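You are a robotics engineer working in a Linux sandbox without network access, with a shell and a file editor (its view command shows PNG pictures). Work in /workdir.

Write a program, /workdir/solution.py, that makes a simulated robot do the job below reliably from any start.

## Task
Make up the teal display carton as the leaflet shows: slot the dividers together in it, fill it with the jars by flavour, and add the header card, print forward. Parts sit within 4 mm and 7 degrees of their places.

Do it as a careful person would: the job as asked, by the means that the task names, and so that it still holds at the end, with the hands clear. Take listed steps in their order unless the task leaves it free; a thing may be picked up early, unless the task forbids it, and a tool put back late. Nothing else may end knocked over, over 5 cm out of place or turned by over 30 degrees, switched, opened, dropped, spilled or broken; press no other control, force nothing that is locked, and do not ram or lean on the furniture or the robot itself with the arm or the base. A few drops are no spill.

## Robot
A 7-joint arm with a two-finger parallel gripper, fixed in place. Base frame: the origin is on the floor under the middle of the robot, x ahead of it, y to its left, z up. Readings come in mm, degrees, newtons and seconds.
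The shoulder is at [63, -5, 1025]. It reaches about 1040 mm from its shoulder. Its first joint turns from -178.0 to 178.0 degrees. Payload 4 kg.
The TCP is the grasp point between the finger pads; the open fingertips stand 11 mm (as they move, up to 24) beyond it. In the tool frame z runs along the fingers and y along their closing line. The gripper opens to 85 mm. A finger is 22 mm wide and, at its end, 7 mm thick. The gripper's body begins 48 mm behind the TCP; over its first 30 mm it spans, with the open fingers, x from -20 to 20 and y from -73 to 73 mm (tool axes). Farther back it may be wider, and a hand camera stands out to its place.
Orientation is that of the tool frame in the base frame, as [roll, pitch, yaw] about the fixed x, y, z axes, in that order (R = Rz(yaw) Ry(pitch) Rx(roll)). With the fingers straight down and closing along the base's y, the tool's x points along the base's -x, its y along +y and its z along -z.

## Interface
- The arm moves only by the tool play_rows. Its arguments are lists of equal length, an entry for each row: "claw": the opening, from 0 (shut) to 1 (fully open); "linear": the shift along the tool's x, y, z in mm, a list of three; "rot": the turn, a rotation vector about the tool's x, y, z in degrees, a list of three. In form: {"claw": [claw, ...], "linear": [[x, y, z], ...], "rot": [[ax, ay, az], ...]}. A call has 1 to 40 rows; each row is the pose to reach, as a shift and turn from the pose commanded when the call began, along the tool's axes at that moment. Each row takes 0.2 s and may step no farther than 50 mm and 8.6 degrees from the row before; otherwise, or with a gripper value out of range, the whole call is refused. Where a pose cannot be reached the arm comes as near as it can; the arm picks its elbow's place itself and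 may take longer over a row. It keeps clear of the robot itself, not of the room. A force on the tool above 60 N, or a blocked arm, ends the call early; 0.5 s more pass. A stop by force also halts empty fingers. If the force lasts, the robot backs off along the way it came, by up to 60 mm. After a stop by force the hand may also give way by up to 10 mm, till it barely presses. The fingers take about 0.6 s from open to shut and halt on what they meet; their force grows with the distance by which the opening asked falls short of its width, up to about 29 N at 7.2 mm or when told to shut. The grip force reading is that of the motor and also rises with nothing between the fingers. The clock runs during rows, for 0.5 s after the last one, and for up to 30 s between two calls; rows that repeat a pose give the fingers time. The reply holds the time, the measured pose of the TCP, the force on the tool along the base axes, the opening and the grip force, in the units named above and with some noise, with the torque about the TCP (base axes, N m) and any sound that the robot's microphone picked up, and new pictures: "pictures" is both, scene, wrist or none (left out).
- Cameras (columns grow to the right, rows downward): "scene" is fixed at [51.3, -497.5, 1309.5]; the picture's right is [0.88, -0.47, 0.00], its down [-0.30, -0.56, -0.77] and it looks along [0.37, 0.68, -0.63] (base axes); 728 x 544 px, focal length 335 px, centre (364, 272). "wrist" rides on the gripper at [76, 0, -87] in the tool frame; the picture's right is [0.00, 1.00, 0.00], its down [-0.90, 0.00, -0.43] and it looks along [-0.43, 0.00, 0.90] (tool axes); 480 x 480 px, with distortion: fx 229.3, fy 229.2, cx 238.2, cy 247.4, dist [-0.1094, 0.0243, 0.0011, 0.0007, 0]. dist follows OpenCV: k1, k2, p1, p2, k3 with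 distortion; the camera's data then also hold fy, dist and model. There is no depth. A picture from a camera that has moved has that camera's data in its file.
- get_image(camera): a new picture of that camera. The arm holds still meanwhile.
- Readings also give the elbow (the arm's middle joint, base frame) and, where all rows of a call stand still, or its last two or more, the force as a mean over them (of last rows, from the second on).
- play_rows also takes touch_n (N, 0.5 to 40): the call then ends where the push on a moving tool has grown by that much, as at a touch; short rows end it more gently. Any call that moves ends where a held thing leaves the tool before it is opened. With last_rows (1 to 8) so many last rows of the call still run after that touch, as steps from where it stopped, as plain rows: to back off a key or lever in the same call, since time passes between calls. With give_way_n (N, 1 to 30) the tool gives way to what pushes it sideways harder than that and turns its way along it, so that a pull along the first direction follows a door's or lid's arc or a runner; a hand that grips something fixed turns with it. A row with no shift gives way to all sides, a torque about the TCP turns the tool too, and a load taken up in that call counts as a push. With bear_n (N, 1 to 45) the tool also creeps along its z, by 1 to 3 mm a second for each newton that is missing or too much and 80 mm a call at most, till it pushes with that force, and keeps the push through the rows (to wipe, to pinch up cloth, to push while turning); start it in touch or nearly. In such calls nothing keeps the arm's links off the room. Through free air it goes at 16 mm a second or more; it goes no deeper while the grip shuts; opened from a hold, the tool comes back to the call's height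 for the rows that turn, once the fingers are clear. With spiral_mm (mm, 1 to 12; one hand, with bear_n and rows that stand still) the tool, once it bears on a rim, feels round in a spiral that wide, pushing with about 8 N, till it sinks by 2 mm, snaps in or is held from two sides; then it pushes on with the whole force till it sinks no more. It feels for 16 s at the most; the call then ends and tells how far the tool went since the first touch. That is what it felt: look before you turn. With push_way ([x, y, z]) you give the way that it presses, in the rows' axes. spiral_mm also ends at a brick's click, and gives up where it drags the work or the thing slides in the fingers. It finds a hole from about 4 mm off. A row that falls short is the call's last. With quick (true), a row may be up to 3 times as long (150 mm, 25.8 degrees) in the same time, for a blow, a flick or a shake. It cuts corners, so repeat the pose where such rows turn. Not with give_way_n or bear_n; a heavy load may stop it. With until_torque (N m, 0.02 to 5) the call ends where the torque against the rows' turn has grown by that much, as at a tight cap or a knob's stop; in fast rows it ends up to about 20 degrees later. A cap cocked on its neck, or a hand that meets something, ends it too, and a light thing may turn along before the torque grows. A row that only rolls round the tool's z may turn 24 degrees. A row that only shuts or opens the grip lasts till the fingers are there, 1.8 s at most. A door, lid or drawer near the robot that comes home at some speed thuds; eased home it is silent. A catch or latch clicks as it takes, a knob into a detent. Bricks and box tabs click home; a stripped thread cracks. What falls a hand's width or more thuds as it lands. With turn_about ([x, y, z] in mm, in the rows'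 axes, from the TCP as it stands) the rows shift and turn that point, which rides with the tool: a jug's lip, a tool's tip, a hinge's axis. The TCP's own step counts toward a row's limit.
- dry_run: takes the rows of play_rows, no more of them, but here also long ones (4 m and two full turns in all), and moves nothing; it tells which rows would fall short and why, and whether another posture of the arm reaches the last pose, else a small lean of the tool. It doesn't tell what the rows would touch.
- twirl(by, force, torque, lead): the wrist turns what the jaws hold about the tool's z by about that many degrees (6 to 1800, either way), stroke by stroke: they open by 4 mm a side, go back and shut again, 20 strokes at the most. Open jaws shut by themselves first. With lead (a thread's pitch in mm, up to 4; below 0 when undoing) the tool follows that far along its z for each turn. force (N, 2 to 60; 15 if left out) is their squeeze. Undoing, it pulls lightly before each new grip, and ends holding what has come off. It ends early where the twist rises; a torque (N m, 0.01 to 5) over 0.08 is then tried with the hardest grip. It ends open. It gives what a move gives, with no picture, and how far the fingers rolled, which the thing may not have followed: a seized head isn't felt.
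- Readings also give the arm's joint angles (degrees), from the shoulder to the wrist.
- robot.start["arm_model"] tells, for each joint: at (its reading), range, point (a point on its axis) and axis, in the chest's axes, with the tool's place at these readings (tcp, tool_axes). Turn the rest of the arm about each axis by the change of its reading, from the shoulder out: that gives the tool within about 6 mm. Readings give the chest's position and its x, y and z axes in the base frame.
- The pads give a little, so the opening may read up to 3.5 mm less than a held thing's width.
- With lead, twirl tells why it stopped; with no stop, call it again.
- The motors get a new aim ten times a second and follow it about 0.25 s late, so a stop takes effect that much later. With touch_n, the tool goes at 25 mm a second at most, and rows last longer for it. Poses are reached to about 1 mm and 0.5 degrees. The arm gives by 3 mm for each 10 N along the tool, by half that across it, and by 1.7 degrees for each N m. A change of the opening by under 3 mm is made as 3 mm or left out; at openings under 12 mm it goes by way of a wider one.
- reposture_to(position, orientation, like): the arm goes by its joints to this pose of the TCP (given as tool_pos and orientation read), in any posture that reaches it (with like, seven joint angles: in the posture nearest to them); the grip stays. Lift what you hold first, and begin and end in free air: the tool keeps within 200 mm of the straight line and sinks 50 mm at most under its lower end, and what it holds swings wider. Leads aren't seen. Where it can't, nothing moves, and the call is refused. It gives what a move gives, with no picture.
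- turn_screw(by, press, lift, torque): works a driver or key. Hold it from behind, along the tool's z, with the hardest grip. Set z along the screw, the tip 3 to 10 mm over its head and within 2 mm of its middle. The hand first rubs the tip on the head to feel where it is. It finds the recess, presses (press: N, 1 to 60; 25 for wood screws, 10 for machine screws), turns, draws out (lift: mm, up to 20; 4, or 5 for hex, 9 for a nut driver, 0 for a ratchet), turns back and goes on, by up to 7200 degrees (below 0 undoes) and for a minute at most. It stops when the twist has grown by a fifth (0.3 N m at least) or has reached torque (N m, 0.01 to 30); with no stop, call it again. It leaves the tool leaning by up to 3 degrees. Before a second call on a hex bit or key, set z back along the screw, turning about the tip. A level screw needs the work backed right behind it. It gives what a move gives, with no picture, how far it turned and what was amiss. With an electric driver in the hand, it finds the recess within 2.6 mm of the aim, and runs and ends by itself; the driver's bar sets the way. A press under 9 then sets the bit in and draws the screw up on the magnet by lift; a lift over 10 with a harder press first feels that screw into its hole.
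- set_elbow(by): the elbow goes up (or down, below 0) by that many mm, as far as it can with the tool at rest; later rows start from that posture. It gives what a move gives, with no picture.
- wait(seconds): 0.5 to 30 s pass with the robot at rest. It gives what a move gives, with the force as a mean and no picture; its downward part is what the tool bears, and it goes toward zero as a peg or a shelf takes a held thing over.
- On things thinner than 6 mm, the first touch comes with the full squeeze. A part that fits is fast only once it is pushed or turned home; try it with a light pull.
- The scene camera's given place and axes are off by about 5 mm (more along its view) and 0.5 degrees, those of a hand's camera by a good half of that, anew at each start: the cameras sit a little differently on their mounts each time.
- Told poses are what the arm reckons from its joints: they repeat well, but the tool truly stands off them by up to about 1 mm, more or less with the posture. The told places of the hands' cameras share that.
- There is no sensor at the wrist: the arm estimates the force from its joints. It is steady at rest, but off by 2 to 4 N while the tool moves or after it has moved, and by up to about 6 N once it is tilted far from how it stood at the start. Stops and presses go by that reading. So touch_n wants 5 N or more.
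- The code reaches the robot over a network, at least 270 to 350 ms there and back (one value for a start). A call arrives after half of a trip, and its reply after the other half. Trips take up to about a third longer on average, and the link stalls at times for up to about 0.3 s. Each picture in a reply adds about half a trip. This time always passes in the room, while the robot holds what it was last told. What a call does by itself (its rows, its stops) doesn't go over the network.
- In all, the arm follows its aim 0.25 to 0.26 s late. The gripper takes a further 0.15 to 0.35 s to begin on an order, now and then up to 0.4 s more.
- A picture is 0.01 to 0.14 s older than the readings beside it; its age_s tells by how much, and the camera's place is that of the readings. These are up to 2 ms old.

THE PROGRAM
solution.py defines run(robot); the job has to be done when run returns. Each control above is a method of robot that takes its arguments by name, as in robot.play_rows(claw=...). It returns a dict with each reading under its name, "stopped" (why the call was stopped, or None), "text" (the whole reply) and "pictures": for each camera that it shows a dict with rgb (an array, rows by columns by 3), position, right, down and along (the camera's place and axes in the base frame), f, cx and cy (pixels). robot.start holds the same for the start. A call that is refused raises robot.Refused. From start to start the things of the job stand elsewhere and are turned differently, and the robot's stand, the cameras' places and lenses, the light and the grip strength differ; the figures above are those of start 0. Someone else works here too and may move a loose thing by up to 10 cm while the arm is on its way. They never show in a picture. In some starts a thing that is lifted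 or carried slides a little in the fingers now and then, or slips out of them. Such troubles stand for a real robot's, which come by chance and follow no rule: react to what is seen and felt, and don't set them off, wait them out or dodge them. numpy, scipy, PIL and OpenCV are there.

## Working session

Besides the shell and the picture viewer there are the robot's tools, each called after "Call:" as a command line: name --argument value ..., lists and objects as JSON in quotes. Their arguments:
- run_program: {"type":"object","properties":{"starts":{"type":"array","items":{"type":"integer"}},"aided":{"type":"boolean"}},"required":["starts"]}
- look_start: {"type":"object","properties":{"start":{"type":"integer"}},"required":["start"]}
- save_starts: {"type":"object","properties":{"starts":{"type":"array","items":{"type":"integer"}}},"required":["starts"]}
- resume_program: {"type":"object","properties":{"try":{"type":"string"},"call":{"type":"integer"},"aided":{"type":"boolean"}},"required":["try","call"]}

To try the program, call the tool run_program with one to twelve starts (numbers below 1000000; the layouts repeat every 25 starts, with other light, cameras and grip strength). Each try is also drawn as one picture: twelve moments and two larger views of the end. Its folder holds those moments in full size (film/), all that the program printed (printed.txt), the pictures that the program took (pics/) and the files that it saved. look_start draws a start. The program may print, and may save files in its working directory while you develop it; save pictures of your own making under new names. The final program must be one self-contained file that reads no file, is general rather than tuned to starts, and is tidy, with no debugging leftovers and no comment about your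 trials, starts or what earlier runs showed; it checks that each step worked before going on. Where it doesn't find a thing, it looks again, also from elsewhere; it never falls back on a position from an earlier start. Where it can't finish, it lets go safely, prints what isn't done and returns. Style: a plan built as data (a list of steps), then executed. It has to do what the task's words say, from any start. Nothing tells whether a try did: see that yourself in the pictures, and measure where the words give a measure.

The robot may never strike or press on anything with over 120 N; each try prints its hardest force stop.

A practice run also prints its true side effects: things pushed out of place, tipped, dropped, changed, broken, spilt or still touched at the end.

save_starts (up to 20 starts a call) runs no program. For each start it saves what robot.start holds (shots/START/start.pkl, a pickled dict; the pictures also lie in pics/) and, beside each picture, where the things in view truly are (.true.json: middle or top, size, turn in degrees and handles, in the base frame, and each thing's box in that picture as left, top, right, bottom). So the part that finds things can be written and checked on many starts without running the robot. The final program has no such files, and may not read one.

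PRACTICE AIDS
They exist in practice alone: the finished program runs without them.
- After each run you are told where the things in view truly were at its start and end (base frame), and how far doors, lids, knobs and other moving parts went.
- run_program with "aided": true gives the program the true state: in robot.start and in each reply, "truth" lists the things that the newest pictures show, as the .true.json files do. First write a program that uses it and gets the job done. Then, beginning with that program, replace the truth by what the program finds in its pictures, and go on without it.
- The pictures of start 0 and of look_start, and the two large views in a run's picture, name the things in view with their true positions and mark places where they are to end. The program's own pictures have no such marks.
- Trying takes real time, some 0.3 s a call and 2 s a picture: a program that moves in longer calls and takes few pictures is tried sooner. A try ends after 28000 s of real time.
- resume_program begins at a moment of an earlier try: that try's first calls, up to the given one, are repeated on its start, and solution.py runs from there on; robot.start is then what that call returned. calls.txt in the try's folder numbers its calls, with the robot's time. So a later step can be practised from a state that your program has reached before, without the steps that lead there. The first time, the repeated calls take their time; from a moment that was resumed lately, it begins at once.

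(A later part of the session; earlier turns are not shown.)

View /workdir/dev/ov0.png

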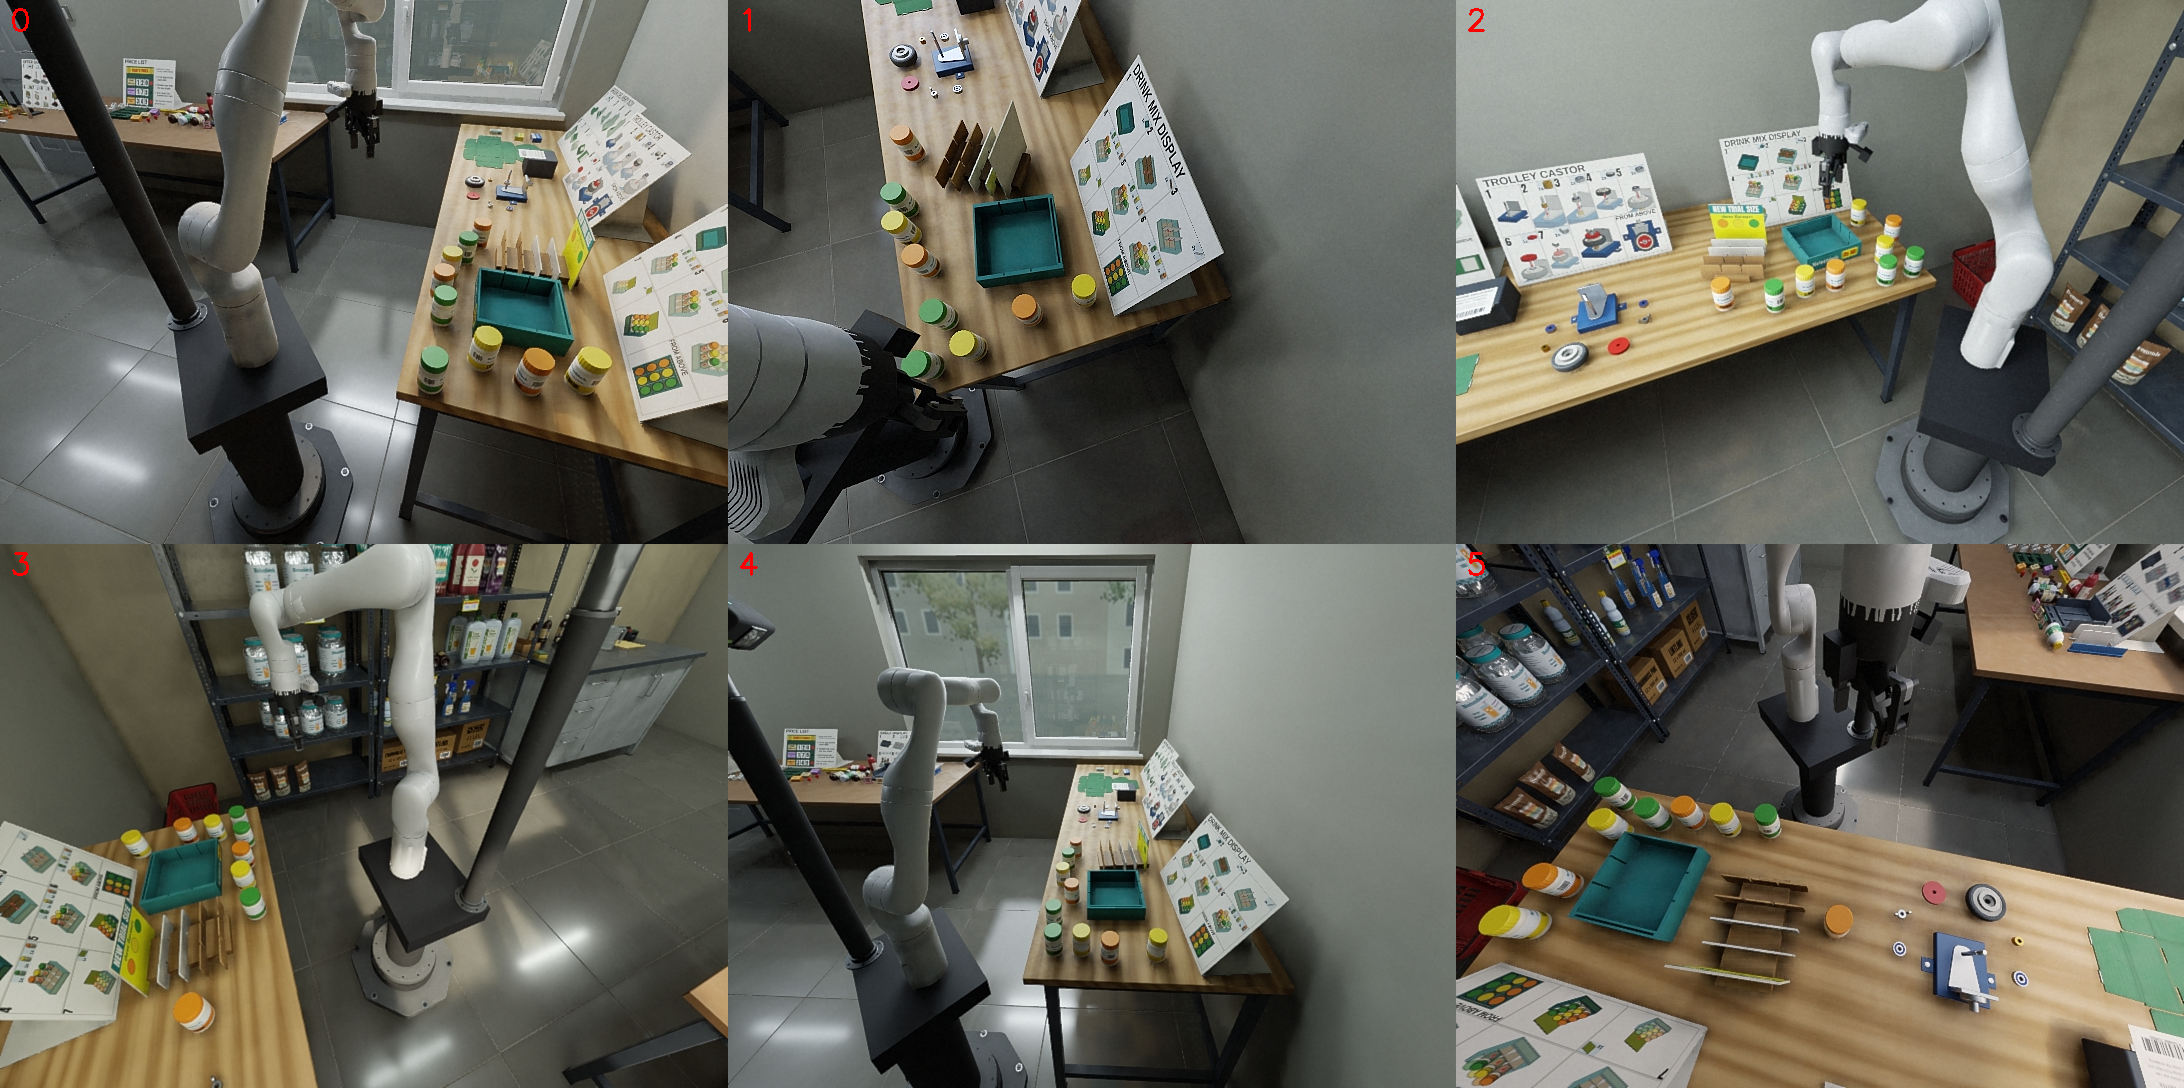

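View /workdir/dev/ov1.png

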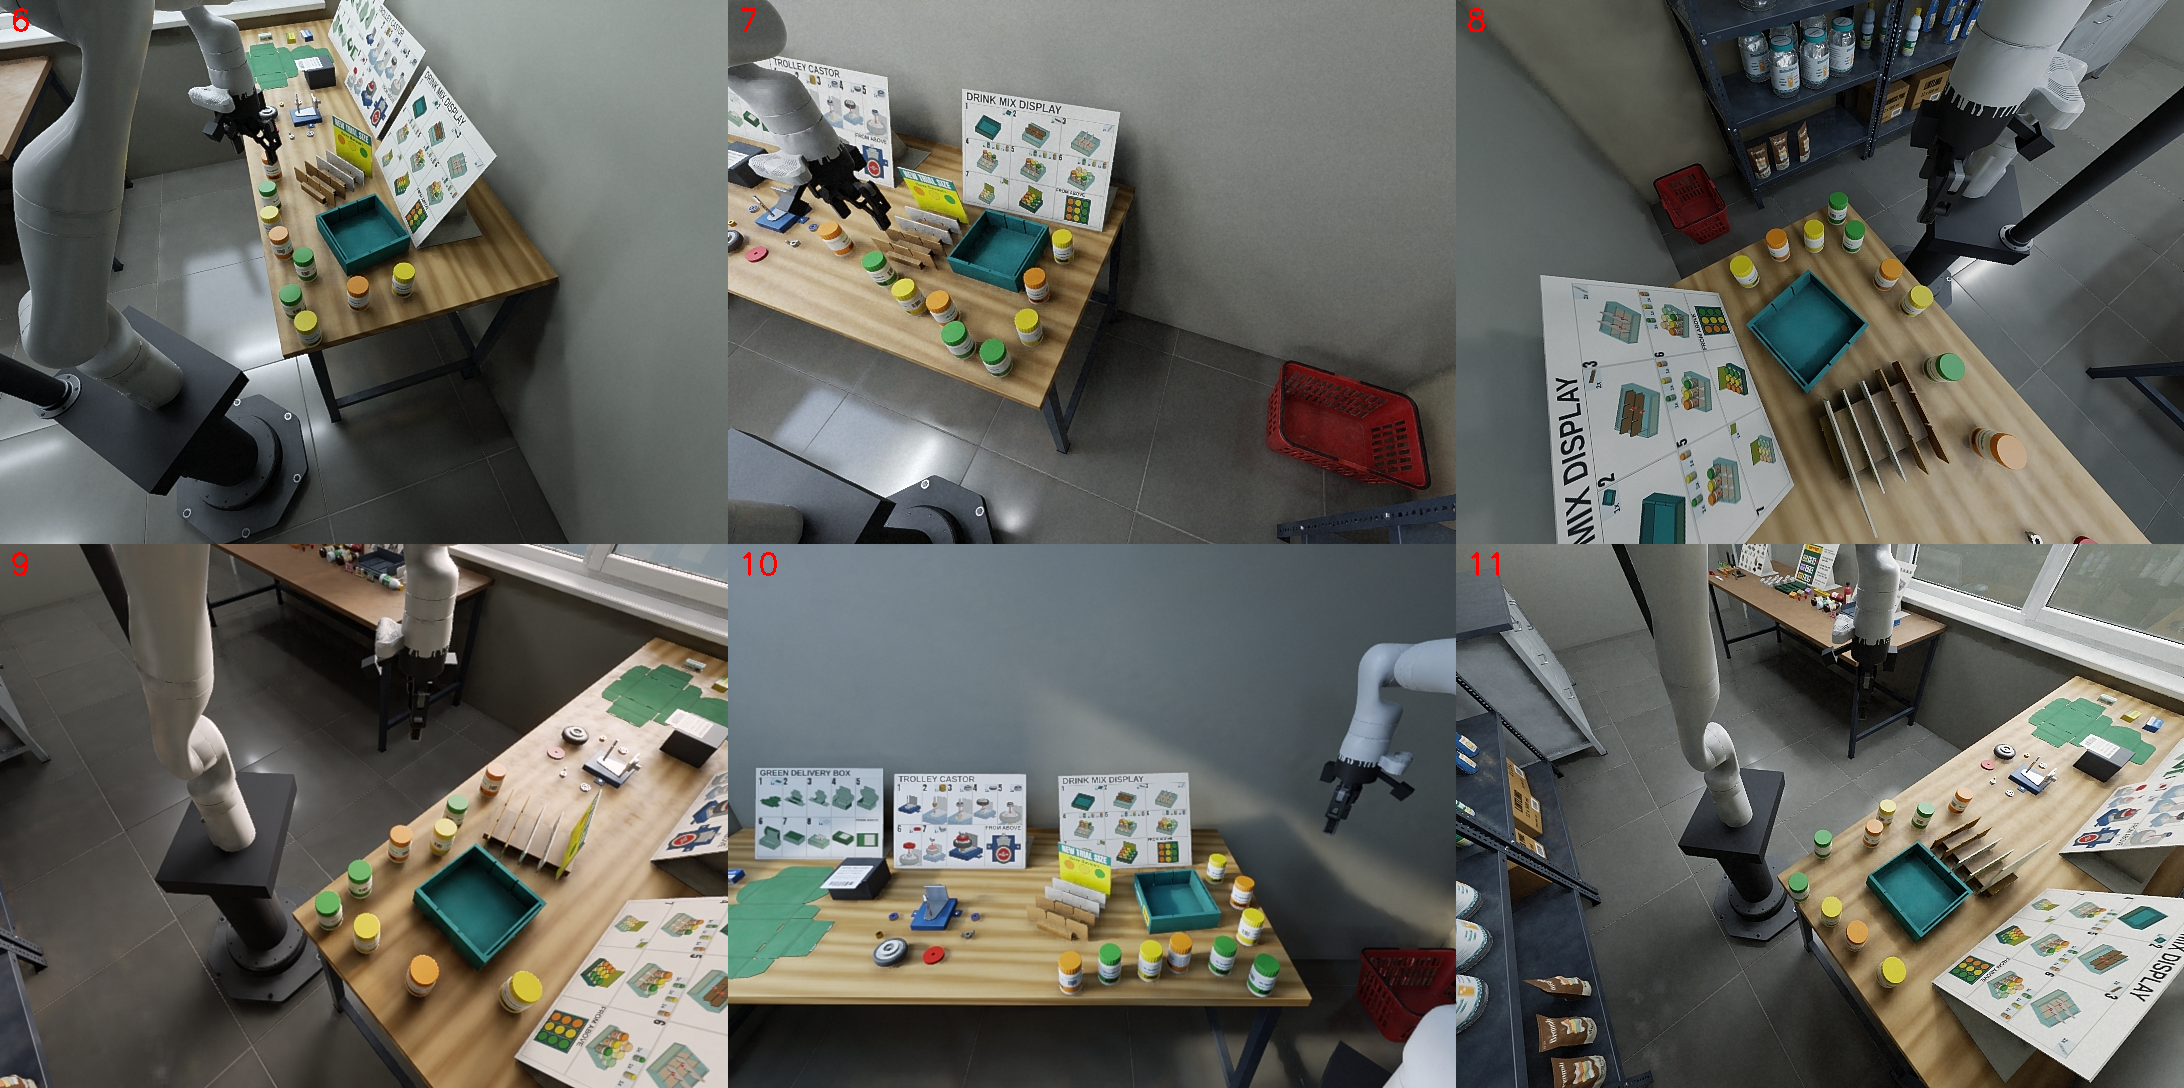

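View /workdir/dev/ov2.png

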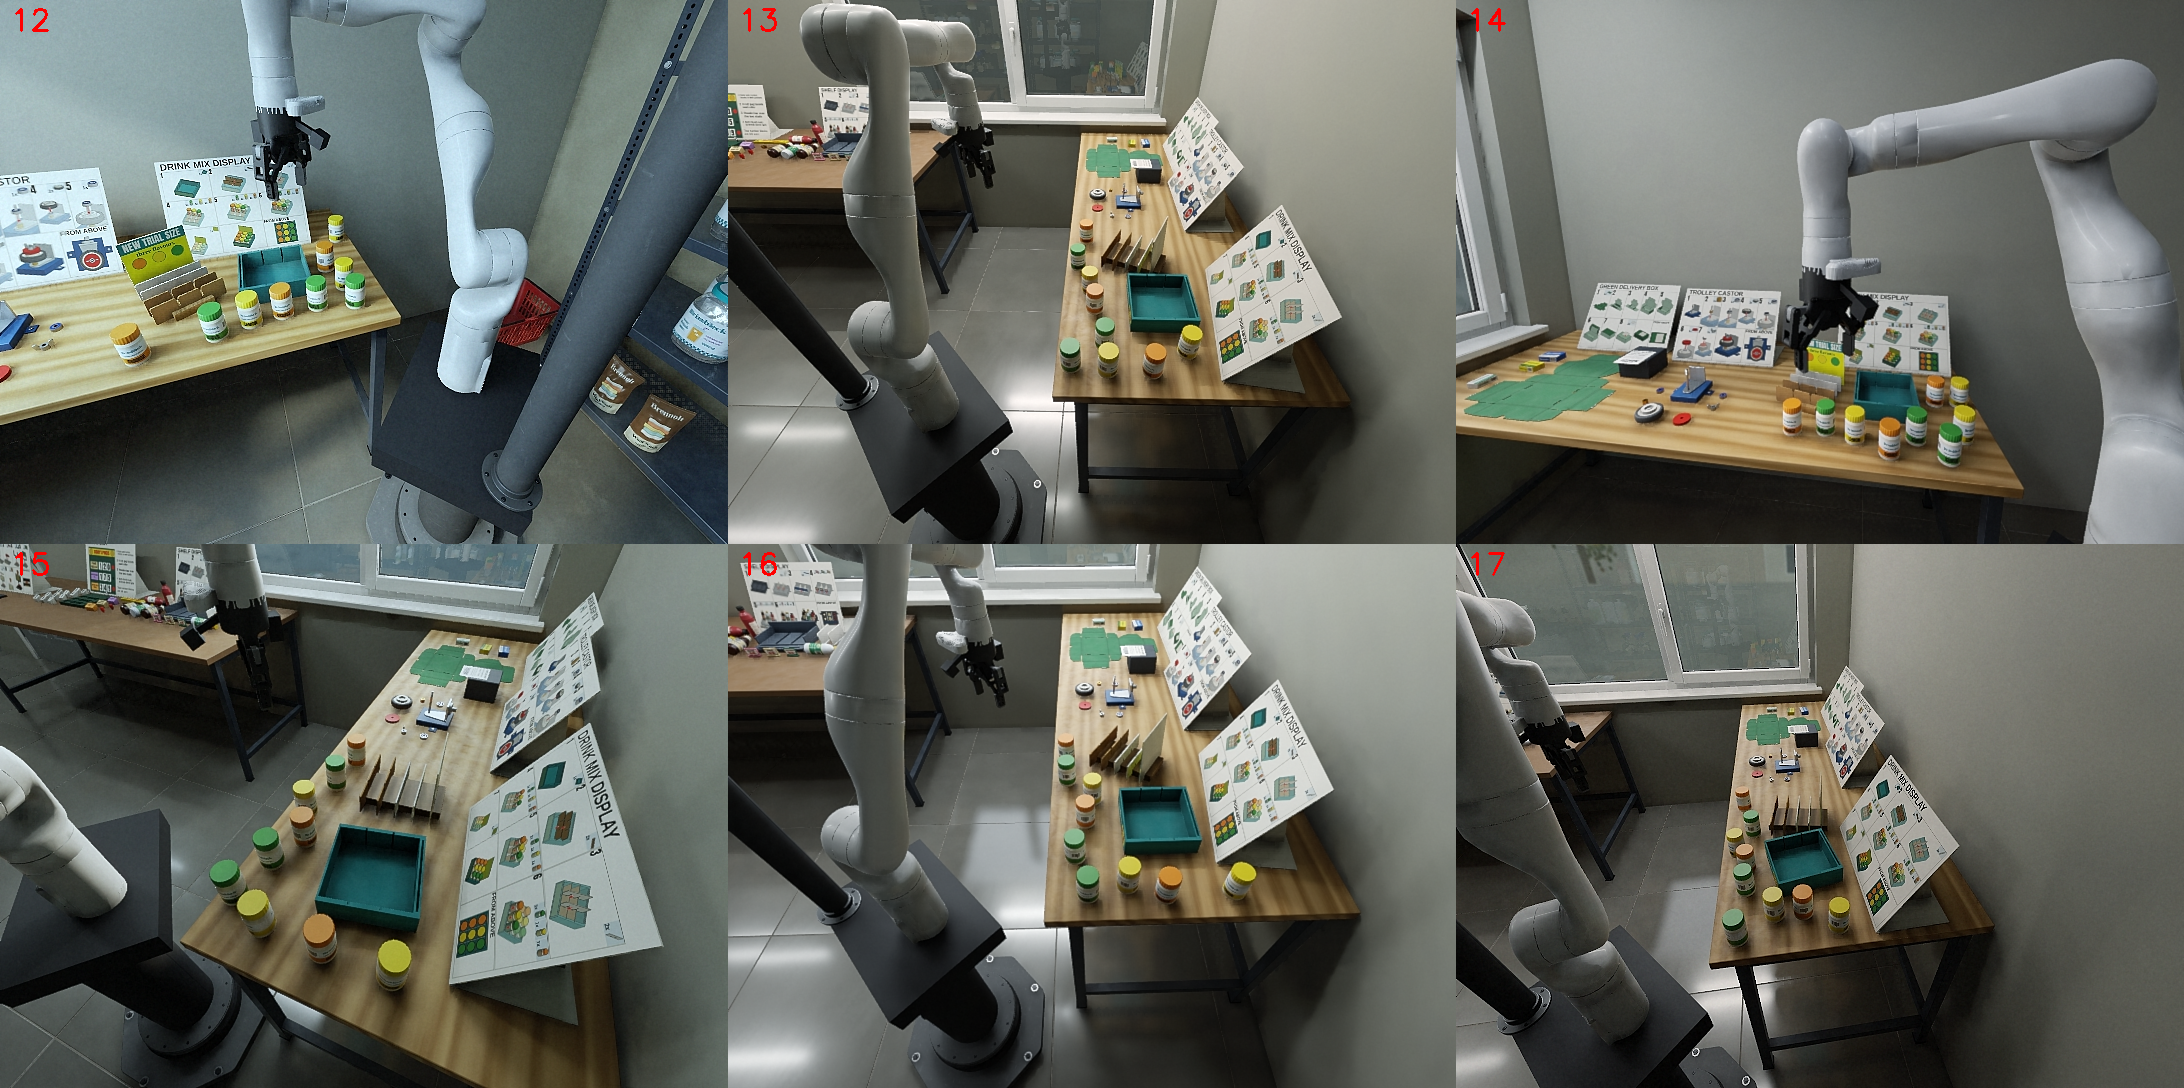

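View /workdir/dev/ov3.png

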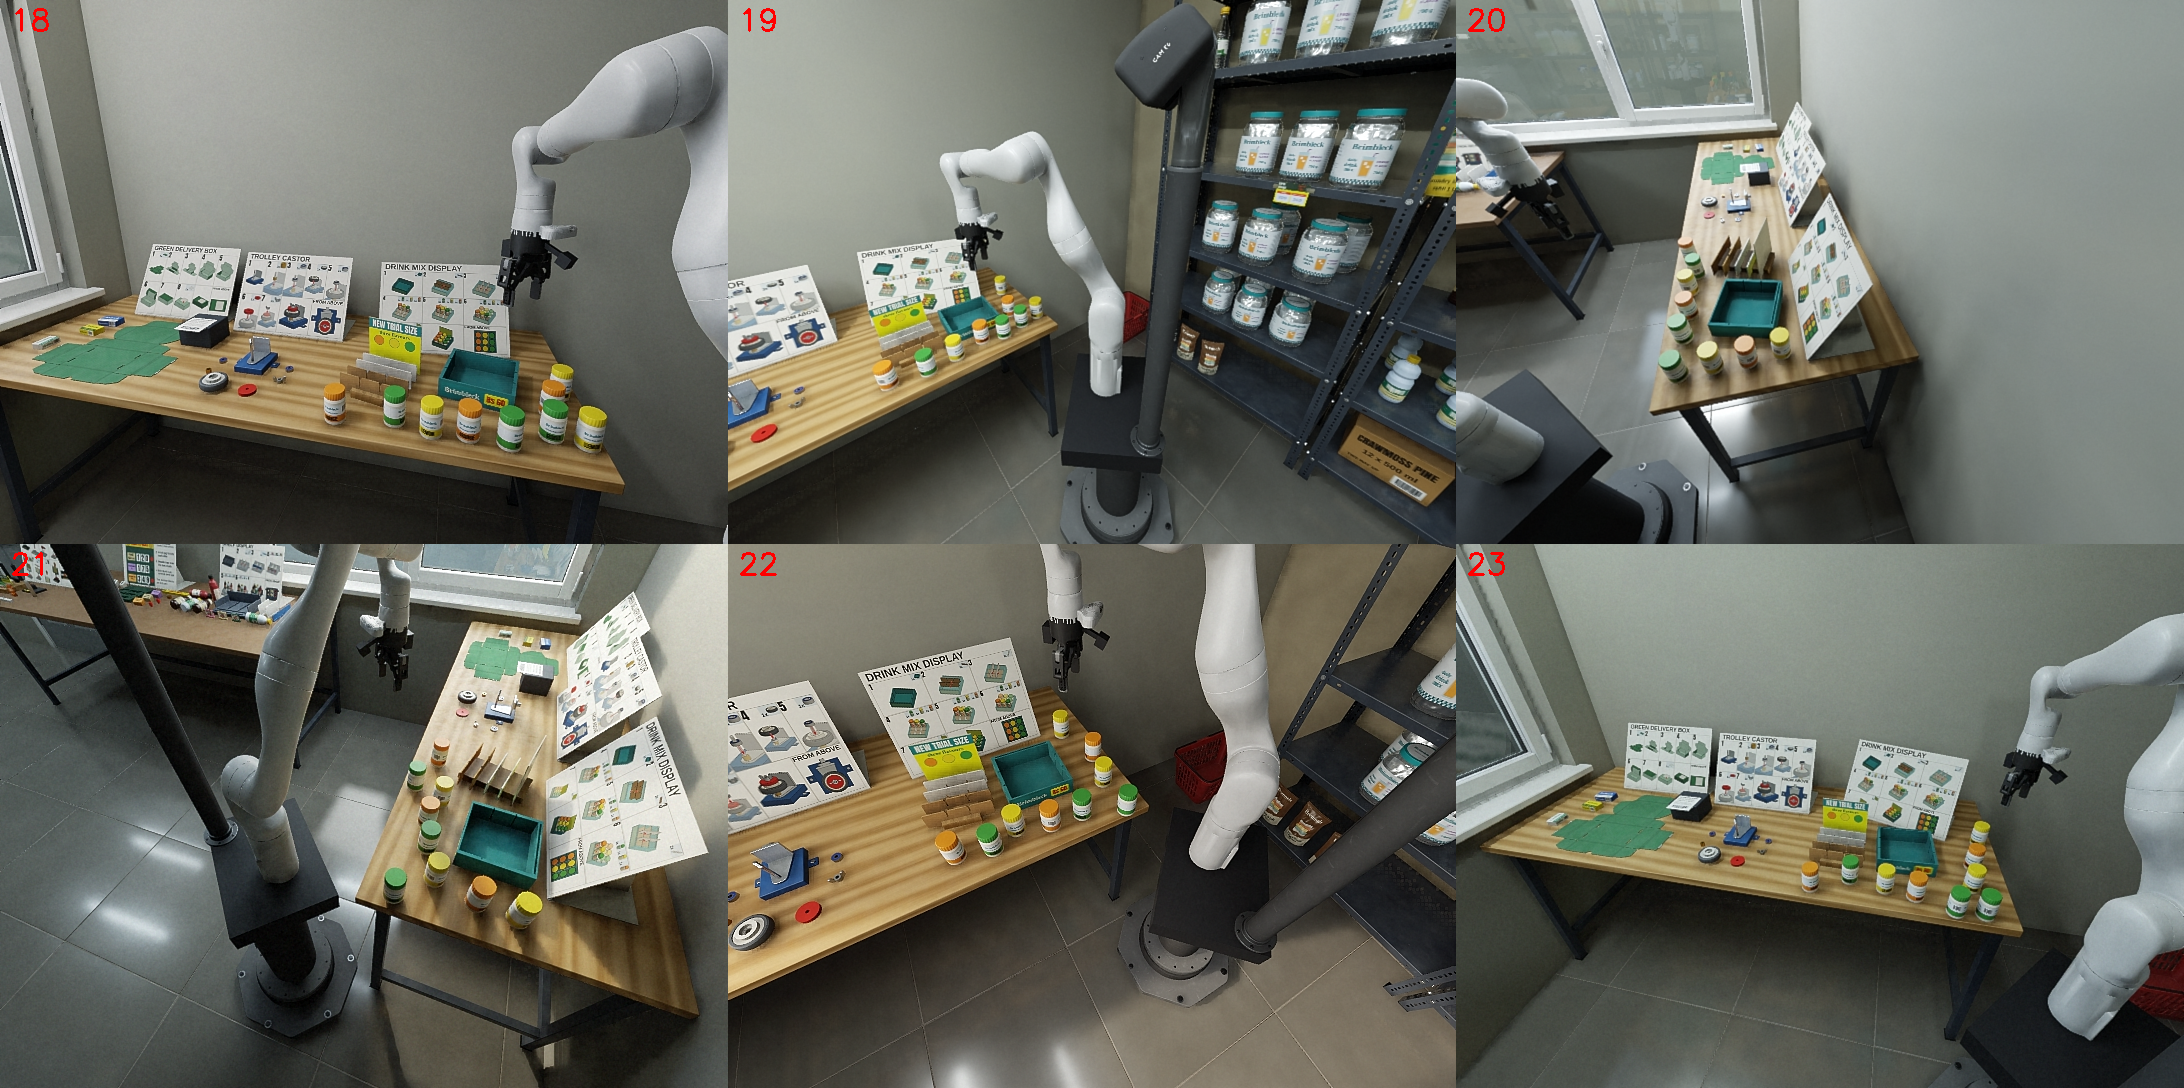

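```bash
cd /workdir; cat > dev/base.py <<'E'
import numpy as np, cv2, pickle
from scipy.spatial.transform import Rotation as Rot

def unit(v):
    v=np.asarray(v,float); return v/np.linalg.norm(v)
def heading(a):
    a=np.radians(a); return np.array([np.cos(a),np.sin(a),0.])
def down(a,tilt=0.):
    """fingers down, camera looking toward heading a; tilt>0 swings the fingers toward a"""
    return Rot.from_euler('z',a,degrees=True).as_matrix()@Rot.from_euler('y',-tilt,degrees=True).as_matrix()@np.diag([-1.,1,-1])
CAM=np.array([76.,0,-87])
class Arm:
    def __init__(s,robot):
        s.r=robot; s.last=robot.start; s.sync(); s.claw=min(1,s.last['opening']/85); s.log=[]
    def sync(s):
        s.p=np.array(s.last['tool_pos'],float); s.R=Rot.from_euler('xyz',s.last['orientation'],degrees=True).as_matrix()
    def move(s,p=None,R=None,claw=None,step=40,turn=8,hold=0,**kw):
        p=s.p if p is None else np.asarray(p,float); R=s.R if R is None else R
        if claw is not None: s.claw=claw
        rv=Rot.from_matrix(s.R.T@R).as_rotvec(degrees=True)
        n=max(1,int(np.ceil(max(np.linalg.norm(p-s.p)/step,np.linalg.norm(rv)/turn))))
        poses=[(s.p+(p-s.p)*k/n,s.R@Rot.from_rotvec(rv*k/n,degrees=True).as_matrix()) for k in range(1,n+1)]+[(p,R)]*hold
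        while poses:
            ch,poses=poses[:20],poses[20:]
            s.last=s.r.play_rows(claw=[s.claw]*len(ch),linear=[(s.R.T@(q-s.p)).tolist() for q,_ in ch],rot=[Rot.from_matrix(s.R.T@Q).as_rotvec(degrees=True).tolist() for _,Q in ch],**kw)
            s.p,s.R=ch[-1]
            if s.last['stopped']:
                print('STOP',s.last['stopped']); s.sync(); break
        l=s.last
        Rm=Rot.from_euler('xyz',l['orientation'],degrees=True).as_matrix()
        print('t',l['time'],'goal',p.round(1),'err',(l['tool_pos']-p).round(1),Rot.from_matrix(Rm@R.T).as_rotvec(degrees=True).round(2),'F',l['wrist_force'],'T',l['ft_torque'],'op',l['opening'],l['gripper_force'],'q',l['joint angles'])
        return l
    def view(s,target,a,pitch,dist):
        """camera looks at target along heading a, pitch deg below the horizon"""
        R=down(a,90-25.5-pitch)
        along=R@np.array([-0.43,0,0.903])
        return np.asarray(target)-along*dist-R@CAM,R
    def shot(s,name,cam='wrist'):
        r=s.r.get_image(camera=cam)
        pickle.dump(r,open(name+'.pkl','wb'))
        cv2.imwrite(name+'.png',r['pictures'][cam]['rgb'][:,:,::-1])
        return r
E
cat dev/base.py > solution.py; cat >> solution.py <<'E'
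def run(robot):
    A=Arm(robot)
    T=robot.start['truth']
    print(T)
    if isinstance(T,dict): T=T.get('things',T)
    L=np.array([856.,-225,873]); x=heading(-134); y=heading(-44); Z=np.array([0,0,1.])
    C=np.array([585.,-110,767]); 
    A.move(A.p+[0,0,60])
    p,R=A.view(L-y*20,-44,35,300); A.move(p,R,hold=2); r=A.shot('leaf0'); print(r['text']); print(r.keys())
    k=1
    for dz in (85,0,-75):
        for dx in (-130,0,130):
            if dz<0 and dx<0: dist=215
            else: dist=165
            t=L-y*25+x*dx+Z*dz+y*dz*0.5
            p,R=A.view(t-Z*15,-44,35 if dz>=0 else 50,dist); A.move(p,R,hold=2); A.shot(f'leaf{k}'); k+=1
    A.move(A.p-y*60+Z*100)
    p,R=A.view(C+Z*27,-48,90,220); A.move(p+heading(-48)*40,R,hold=2); A.shot('cart0')
    p,R=A.view(C+Z*27,-48,64.5,200); A.move(p,R,hold=2); A.shot('cart1')
    A.shot('scene1','scene')
    A.move(A.p+Z*100)
    p,R=A.view(C+Z*27,42,64.5,200); A.move(p+Z*100,R);A.move(p,R,hold=2); A.shot('cart2')
    A.move(A.p+Z*120)
    K=np.array([756.,18,771])
    p,R=A.view(K,-55,45,280); A.move(p,R,hold=2); A.shot('rack0')
    p,R=A.view(K,35,64.5,300); A.move(p,R,hold=2); A.shot('rack1')
    A.shot('scene2','scene')
E
```

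```text
(no output)
```

Call:
run_program --starts '[22]' --aided true

```text
start 22: the program ran to its end; ended at 53 s after 37 calls; force stops 0; side effects: none; picture: runs/004_start22/film.png
truly, at the start (base frame, mm): display carton middle [585.0, -110.0, 767.0], turned -138.0 degrees; brown divider strip middle [709.0, 85.0, 771.0], turned -145.0 degrees; white divider strip middle [756.0, 18.0, 771.0], turned -145.0 degrees; brown divider strip middle [733.0, 51.0, 771.0], turned -145.0 degrees; white divider strip middle [780.0, -16.0, 771.0], turned -145.0 degrees; header card middle [802.0, -48.0, 821.0], turned -145.0 degrees; orange trial jar middle [667.0, 190.0, 782.0], turned 17.0 degrees; orange trial jar middle [472.0, 30.0, 782.0], turned -150.0 degrees; orange trial jar middle [441.0, -260.0, 782.0], turned 21.0 degrees; lemon trial jar middle [556.0, 71.0, 782.0], turned -43.0 degrees; lemon trial jar middle [381.0, -164.0, 782.0], turned 124.0 degrees; lemon trial jar middle [574.0, -337.0, 782.0], turned -22.0 degrees; guava trial jar middle [587.0, 142.0, 782.0], turned -46.0 degrees; guava trial jar middle [404.0, -30.0, 782.0], turned -83.0 degrees; guava trial jar middle [291.0, -81.0, 782.0], turned 9.0 degrees; drink mix display leaflet middle [856.0, -225.0, 873.0], turned -134.0 degrees
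truly, at the end (base frame, mm): display carton middle [585.0, -110.0, 767.0], turned -138.0 degrees; brown divider strip middle [709.0, 85.0, 771.0], turned -145.0 degrees; white divider strip middle [756.0, 18.0, 771.0], turned -145.0 degrees; brown divider strip middle [733.0, 51.0, 771.0], turned -145.0 degrees; white divider strip middle [780.0, -16.0, 771.0], turned -145.0 degrees; header card middle [802.0, -48.0, 821.0], turned -145.0 degrees; orange trial jar middle [667.0, 190.0, 782.0], turned 17.0 degrees; orange trial jar middle [472.0, 30.0, 782.0], turned -150.0 degrees; orange trial jar middle [441.0, -260.0, 782.0], turned 21.0 degrees; lemon trial jar middle [556.0, 71.0, 782.0], turned -43.0 degrees; lemon trial jar middle [381.0, -164.0, 782.0], turned 124.0 degrees; lemon trial jar middle [574.0, -337.0, 782.0], turned -22.0 degrees; guava trial jar middle [587.0, 142.0, 782.0], turned -46.0 degrees; guava trial jar middle [404.0, -30.0, 782.0], turned -83.0 degrees; guava trial jar middle [291.0, -81.0, 782.0], turned 9.0 degrees; slotted block middle [758.0, 15.0, 751.0], turned -145.0 degrees
   -3.3   16. ] [0.69 1.8  2.92] F [-0.2, 0.3, 0.8] T [0.15, 0.1, -0.17] op 85.2 0.0 q [28.7, 80.9, 115.8, 100.2, -90.5, 89.8, -147.4]
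t 19.2 goal [ 728.9 -283.   914.4] err [-207.2   -7.9   16.9] [0.63 1.86 2.87] F [-0.1, -1.4, 2.7] T [0.33, 0.16, -0.06] op 85.2 0.1 q [16.8, 76.9, 114.4, 109.0, -91.3, 91.3, -126.2]
t 22.3 goal [870.6 -58.4 882.6] err [-2.203e+02  1.000e-01  1.550e+01] [0.58 1.64 2.83] F [-1.7, -1.6, 2.0] T [0.27, -0.16, 0.0] op 85.2 0.0 q [33.3, 80.8, 111.3, 81.3, -85.0, 99.5, -170.6]
t 24.9 goal [ 803.4 -174.2  844.3] err [-215.    -3.1   16.1] [0.93 1.73 2.88] F [-0.4, 1.2, 1.3] T [-0.12, -0.09, -0.17] op 85.2 0.1 q [23.8, 82.7, 108.4, 93.8, -87.2, 96.7, -149.7]
t 27.4 goal [ 713.1 -267.7  844.3] err [-209.8   -8.2   17.4] [0.93 1.73 2.88] F [2.6, 0.6, 1.8] T [0.06, 0.38, -0.24] op 85.2 0.0 q [12.3, 80.6, 107.9, 102.2, -86.3, 96.9, -129.7]
t 29.3 goal [ 669.9 -226.   944.3] err [-209.3  -11.6   19.7] [0.93 1.59 2.91] F [-1.7, -1.1, 1.6] T [0.26, -0.24, -0.08] op 85.2 0.0 q [18.8, 66.8, 114.6, 104.3, -70.4, 97.8, -128.3]
t 31.8 goal [ 632.7 -163.   902.8] err [-213.4  -13.5   21.7] [0.7  1.89 2.84] F [0.0, -0.9, 0.3] T [0.04, -0.07, 0.01] op 85.2 0.1 q [5.5, 60.2, 80.4, 82.1, -45.1, 109.3, -150.5]
t 34.3 goal [ 578.3 -102.6  887.6] err [-217.2  -15.8   24.3] [0.76 1.96 3.21] F [-0.3, 1.2, 1.2] T [-0.17, -0.03, -0.1] op 85.2 0.1 q [36.0, 50.6, 100.5, 119.9, -48.8, 79.7, -141.5]
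t 36.7 goal [ 578.3 -102.6  987.6] err [-214.2  -17.6   24.6] [0.61 1.97 3.22] F [-0.8, -0.9, 0.2] T [0.18, -0.2, -0.13] op 85.2 0.1 q [40.0, 44.5, 110.5, 107.8, -39.3, 91.9, -148.0]
t 40.0 goal [ 577.6 -116.7  987.6] err [-213.1  -16.5   24. ] [0.68 1.89 3.09] F [1.2, -1.3, 1.5] T [0.17, 0.19, -0.05] op 85.2 0.1 q [41.6, 21.2, 87.2, 107.1, -21.0, 74.8, -83.0]
t 41.8 goal [ 577.6 -116.7  887.6] err [-216.5  -15.7   24.1] [0.55 1.9  2.88] F [1.1, -0.4, 2.8] T [0.01, 0.08, -0.06] op 85.2 0.0 q [30.4, 28.5, 75.3, 119.1, -31.4, 59.2, -73.9]
t 43.7 goal [ 577.6 -116.7 1007.6] err [-212.8  -17.7   24.3] [0.54 1.75 2.89] F [0.1, 0.2, 1.5] T [-0.05, 0.04, -0.05] op 85.2 0.2 q [43.6, 19.8, 89.0, 104.4, -19.3, 77.7, -84.9]
t 48.2 goal [700.2  97.6 912.5] err [-226.8  -10.9   23.4] [0.87 1.84 3.28] F [0.9, 0.5, 2.0] T [0.15, 0.13, -0.21] op 85.2 0.0 q [58.7, 91.1, 137.8, 108.4, -72.9, 117.5, -175.4]
t 52.3 goal [712.6 -12.4 954.9] err [-219.6   -9.9   21.3] [0.99 1.85 3.08] F [-0.4, 0.0, 1.1] T [-0.04, -0.12, -0.11] op 85.2 0.1 q [42.8, 57.0, 101.8, 94.0, -54.8, 99.5, -84.8]
```

```bash
cd /workdir/runs/004_start22; ls . *; cut -c1-330 printed.txt | head -30; head -12 calls.txt | cut -c1-600
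```

```text
calls.txt
cart0.pkl
cart0.png
cart1.pkl
cart1.png
cart2.pkl
cart2.png
film.png
leaf0.pkl
leaf0.png
leaf1.pkl
leaf1.png
leaf2.pkl
leaf2.png
leaf3.pkl
leaf3.png
leaf4.pkl
leaf4.png
leaf5.pkl
leaf5.png
leaf6.pkl
leaf6.png
leaf7.pkl
leaf7.png
leaf8.pkl
leaf8.png
leaf9.pkl
leaf9.png
printed.txt
rack0.pkl
rack0.png
rack1.pkl
rack1.png
scene1.pkl
scene1.png
scene2.pkl
scene2.png
solution.py

.:
calls.txt
cart0.pkl
cart0.png
cart1.pkl
cart1.png
cart2.pkl
cart2.png
film
film.png
leaf0.pkl
leaf0.png
leaf1.pkl
leaf1.png
leaf2.pkl
leaf2.png
leaf3.pkl
leaf3.png
leaf4.pkl
leaf4.png
leaf5.pkl
leaf5.png
leaf6.pkl
leaf6.png
leaf7.pkl
leaf7.png
leaf8.pkl
leaf8.png
leaf9.pkl
leaf9.png
pics
printed.txt
rack0.pkl
rack0.png
rack1.pkl
rack1.png
scene1.pkl
scene1.png
scene2.pkl
scene2.png
solution.py

film:
00_0s.png
01_6s.png
02_11s.png
03_17s.png
04_22s.png
05_27s.png
06_34s.png
07_35s.png
08_42s.png
09_48s.png
10_53s.png
11_53s.png

pics:
000_scene.json
000_scene.png
000_wrist.json
000_wrist.png
003_wrist.json
003_wrist.png
006_wrist.json
006_wrist.png
008_wrist.json
008_wrist.png
011_wrist.json
011_wrist.png
013_wrist.json
013_wrist.png
016_wrist.json
016_wrist.png
018_wrist.json
018_wrist.png
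021_wrist.json
021_wrist.png
023_wrist.json
023_wrist.png
026_wrist.json
026_wrist.png
029_wrist.json
029_wrist.png
032_wrist.json
032_wrist.png
033_scene.json
033_scene.png
038_wrist.json
038_wrist.png
042_wrist.json
042_wrist.png
044_wrist.json
044_wrist.png
045_scene.json
045_scene.png
[{'name': 'display carton', 'centre': [585.0, -110.0, 767.0], 'size': [186.0, 184.0, 54.0], 'yaw': -138.0, 'tilt': 0, 'foot_top_z': [740.0, 794.0]}, {'name': 'brown divider strip', 'centre': [709.0, 85.0, 771.0], 'size': [178.0, 3.0, 50.0], 'yaw': -145.0, 'tilt': 0, 'foot_top_z': [746.0, 796.0]}, {'name': 'white divider strip', 
t 1.1 goal [ 494.4 -227.9 1083.2] err [-0.1  0.1  0. ] [-0.  -0.1  0. ] F [0.9, -0.1, 2.6] T [0.08, 0.01, -0.14] op 85.2 0.1 q [-5.7, 26.8, 38.3, 69.1, -16.3, 89.1, -139.0]
t 4.4 goal [ 743.3 -116.2 1007. ] err [-16.4  -6.8   5.5] [0.63 1.86 2.97] F [-0.6, -0.5, 1.5] T [0.25, -0.05, -0.07] op 85.2 0.1 q [27.3, 73.4, 115.1, 67.5, -84.3, 91.3, -175.5]
taken
dict_keys(['stopped', 'text', 'taken', 'truth', 'pictures'])
t 5.9 goal [ 940.1 -125.5  999.4] err [-212.4    1.9   12.8] [0.7  1.94 2.87] F [0.3, -0.4, 2.8] T [0.25, 0.19, -0.17] op 85.2 0.0 q [26.4, 74.9, 117.9, 67.2, -87.0, 93.6, -175.6]
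t 8.5 goal [ 849.8 -219.   999.4] err [-207.8   -3.    14.6] [0.63 1.86 2.87] F [0.5, -1.3, 0.1] T [0.17, -0.01, -0.1] op 85.2 0.1 q [21.9, 73.0, 118.1, 83.8, -86.5, 93.6, -154.1]
t 11.0 goal [ 759.5 -312.5  999.4] err [-202.6   -7.3   15.9] [0.63 1.86 2.87] F [-0.4, -0.4, 1.6] T [0.12, 0.09, -0.07] op 85.2 0.0 q [12.0, 69.3, 116.4, 92.3, -86.3, 94.0, -135.5]
t 14.1 goal [909.5 -96.  914.4] err [-216.7    1.9   13.5] [0.7  1.94 2.87] F [-3.6, -2.2, 2.1] T [0.42, -0.32, 0.13] op 85.2 0.1 q [34.8, 83.4, 116.1, 84.3, -89.9, 89.2, -169.7]
t 16.6 goal [ 819.2 -189.5  914.4] err [-211.8   -3.3   16. ] [0.69 1.8  2.92] F [-0.2, 0.3, 0.8] T [0.15, 0.1, -0.17] op 85.2 0.0 q [28.7, 80.9, 115.8, 100.2, -90.5, 89.8, -147.4]
t 19.2 goal [ 728.9 -283.   914.4] err [-207.2   -7.9   16.9] [0.63 1.86 2.87] F [-0.1, -1.4, 2.7] T [0.33, 0.16, -0.06] op 85.2 0.1 q [16.8, 76.9, 114.4, 109.0, -91.3, 91.3, -126.2]
t 22.3 goal [870.6 -58.4 882.6] err [-2.203e+02  1.000e-01  1.550e+01] [0.58 1.64 2.83] F [-1.7, -1.6, 2.0] T [0.27, -0.16, 0.0] op 85.2 0.0 q [33.3, 80.8, 111.3, 81.3, -85.0, 99.5, -170.6]
t 24.9 goal [ 803.4 -174.2  844.3] err [-215.    -3.1   16.1] [0.93 1.73 2.88] F [-0.4, 1.2, 1.3] T [-0.12, -0.09, -0.17] op 85.2 0.1 q [23.8, 82.7, 108.4, 93.8, -87.2, 96.7, -149.7]
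t 27.4 goal [ 713.1 -267.7  844.3] err [-209.8   -8.2   17.4] [0.93 1.73 2.88] F [2.6, 0.6, 1.8] T [0.06, 0.38, -0.24] op 85.2 0.0 q [12.3, 80.6, 107.9, 102.2, -86.3, 96.9, -129.7]
t 29.3 goal [ 669.9 -226.   944.3] err [-209.3  -11.6   19.7] [0.93 1.59 2.91] F [-1.7, -1.1, 1.6] T [0.26, -0.24, -0.08] op 85.2 0.0 q [18.8, 66.8, 114.6, 104.3, -70.4, 97.8, -128.3]
t 31.8 goal [ 632.7 -163.   902.8] err [-213.4  -13.5   21.7] [0.7  1.89 2.84] F [0.0, -0.9, 0.3] T [0.04, -0.07, 0.01] op 85.2 0.1 q [5.5, 60.2, 80.4, 82.1, -45.1, 109.3, -150.5]
t 34.3 goal [ 578.3 -102.6  887.6] err [-217.2  -15.8   24.3] [0.76 1.96 3.21] F [-0.3, 1.2, 1.2] T [-0.17, -0.03, -0.1] op 85.2 0.1 q [36.0, 50.6, 100.5, 119.9, -48.8, 79.7, -141.5]
t 36.7 goal [ 578.3 -102.6  987.6] err [-214.2  -17.6   24.6] [0.61 1.97 3.22] F [-0.8, -0.9, 0.2] T [0.18, -0.2, -0.13] op 85.2 0.1 q [40.0, 44.5, 110.5, 107.8, -39.3, 91.9, -148.0]
t 40.0 goal [ 577.6 -116.7  987.6] err [-213.1  -16.5   24. ] [0.68 1.89 3.09] F [1.2, -1.3, 1.5] T [0.17, 0.19, -0.05] op 85.2 0.1 q [41.6, 21.2, 87.2, 107.1, -21.0, 74.8, -83.0]
t 41.8 goal [ 577.6 -116.7  887.6] err [-216.5  -15.7   24.1] [0.55 1.9  2.88] F [1.1, -0.4, 2.8] T [0.01, 0.08, -0.06] op 85.2 0.0 q [30.4, 28.5, 75.3, 119.1, -31.4, 59.2, -73.9]
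t 43.7 goal [ 577.6 -116.7 1007.6] err [-212.8  -17.7   24.3] [0.54 1.75 2.89] F [0.1, 0.2, 1.5] T [-0.05, 0.04, -0.05] op 85.2 0.2 q [43.6, 19.8, 89.0, 104.4, -19.3, 77.7, -84.9]
t 48.2 goal [700.2  97.6 912.5] err [-226.8  -10.9   23.4] [0.87 1.84 3.28] F [0.9, 0.5, 2.0] T [0.15, 0.13, -0.21] op 85.2 0.0 q [58.7, 91.1, 137.8, 108.4, -72.9, 117.5, -175.4]
t 52.3 goal [712.6 -12.4 954.9] err [-219.6   -9.9   21.3] [0.99 1.85 3.08] F [-0.4, 0.0, 1.1] T [-0.04, -0.12, -0.11] op 85.2 0.1 q [42.8, 57.0, 101.8, 94.0, -54.8, 99.5, -84.8]
1 1.1 s play_rows
2 4.4 s play_rows
3 4.7 s get_image
4 5.9 s play_rows
5 6.2 s get_image
6 8.5 s play_rows
7 8.8 s get_image
8 11.0 s play_rows
9 11.3 s get_image
10 14.1 s play_rows
11 14.4 s get_image
12 16.6 s play_rows
```

```bash
cd /workdir; cat > dev/mont.py <<'E'
import sys,cv2,numpy as np
out,cols,scale=sys.argv[1],int(sys.argv[2]),float(sys.argv[3])
ims=[]
for f in sys.argv[4:]:
    crop=None
    if '@' in f: f,c=f.split('@'); crop=list(map(int,c.split(',')))
    im=cv2.imread(f)
    if crop: im=im[crop[1]:crop[3],crop[0]:crop[2]]
    im=cv2.resize(im,None,fx=scale,fy=scale,interpolation=cv2.INTER_CUBIC if scale>1 else cv2.INTER_AREA)
    cv2.putText(im,f.split('/')[-1][:-4] if len({x.rsplit('/',1)[0] for x in sys.argv[4:]})==1 else f.replace('runs/','').replace('/pics','')[:-4],(4,14),0,.5,(0,0,255),1)
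    ims.append(im)
h=max(i.shape[0] for i in ims); w=max(i.shape[1] for i in ims)
ims=[cv2.copyMakeBorder(i,0,h-i.shape[0],0,w-i.shape[1],0) for i in ims]
while len(ims)%cols: ims.append(np.zeros_like(ims[0]))
cv2.imwrite(out,np.vstack([np.hstack(ims[k:k+cols]) for k in range(0,len(ims),cols)]))
E
R=runs/004_start22; python3 dev/mont.py dev/m.png 3 1 $R/leaf0.png $R/leaf1.png $R/leaf4.png $R/leaf5.png $R/leaf7.png $R/leaf8.png
```

```text
(no output)
```

View /workdir/dev/m.png

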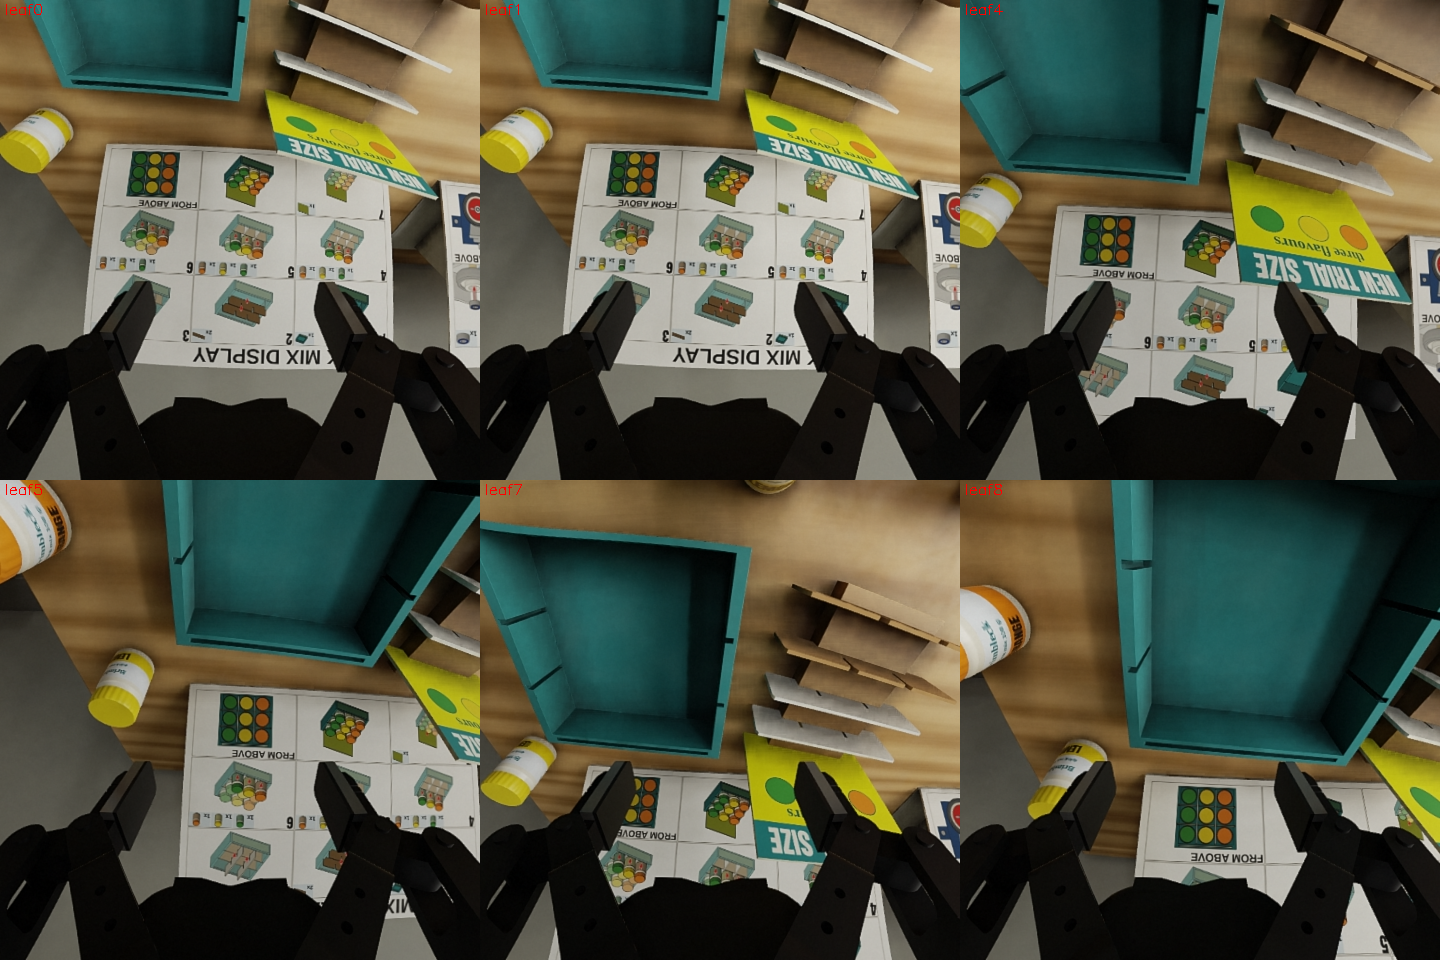

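```bash
cd /workdir; python3 -c "
import cv2
im=cv2.imread('runs/004_start22/leaf0.png')[135:380,70:410][::-1,::-1]
cv2.imwrite('dev/m.png',cv2.resize(im,None,fx=4,fy=4,interpolation=cv2.INTER_LANCZOS4))
"
cat > dev/leafs.py <<'E'
import pickle, json, numpy as np, cv2
# relative pose of the leaflet is unknown per start: crop the scene picture by an orthographic view of the inclined plane
ims=[]
for s in range(25):
    d=pickle.load(open(f'shots/{s}/start.pkl','rb'))
    t=json.load(open(f'shots/{s}/pics/000_scene.true.json'))['things']+json.load(open(f'shots/{s}/pics/000_wrist.true.json'))['things']
    print(s,[(x['name'],x['centre'],x['yaw'],x['size']) for x in t if not any(k in x['name'] for k in ('jar','strip','header','display carton','slotted'))])
E
python3 dev/leafs.py
```

```text
0 []
1 []
2 []
3 []
4 []
5 [('wing nut', [205.0, 658.0, 749.0], -25.0, [37.0, 16.0, 19.0]), ('wing nut', [205.0, 658.0, 749.0], -25.0, [37.0, 16.0, 19.0])]
6 []
7 []
8 []
9 []
10 []
11 []
12 []
13 []
14 []
15 []
16 []
17 []
18 []
19 []
20 []
21 []
22 [('drink mix display leaflet', [856.0, -225.0, 873.0], -134.0, [420.0, 193.0, 265.0]), ('drink mix display leaflet', [856.0, -225.0, 873.0], -134.0, [420.0, 193.0, 265.0])]
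23 [('drink mix display leaflet', [834.0, -247.0, 873.0], -153.0, [420.0, 193.0, 265.0]), ('drink mix display leaflet', [834.0, -247.0, 873.0], -153.0, [420.0, 193.0, 265.0])]
24 []
```

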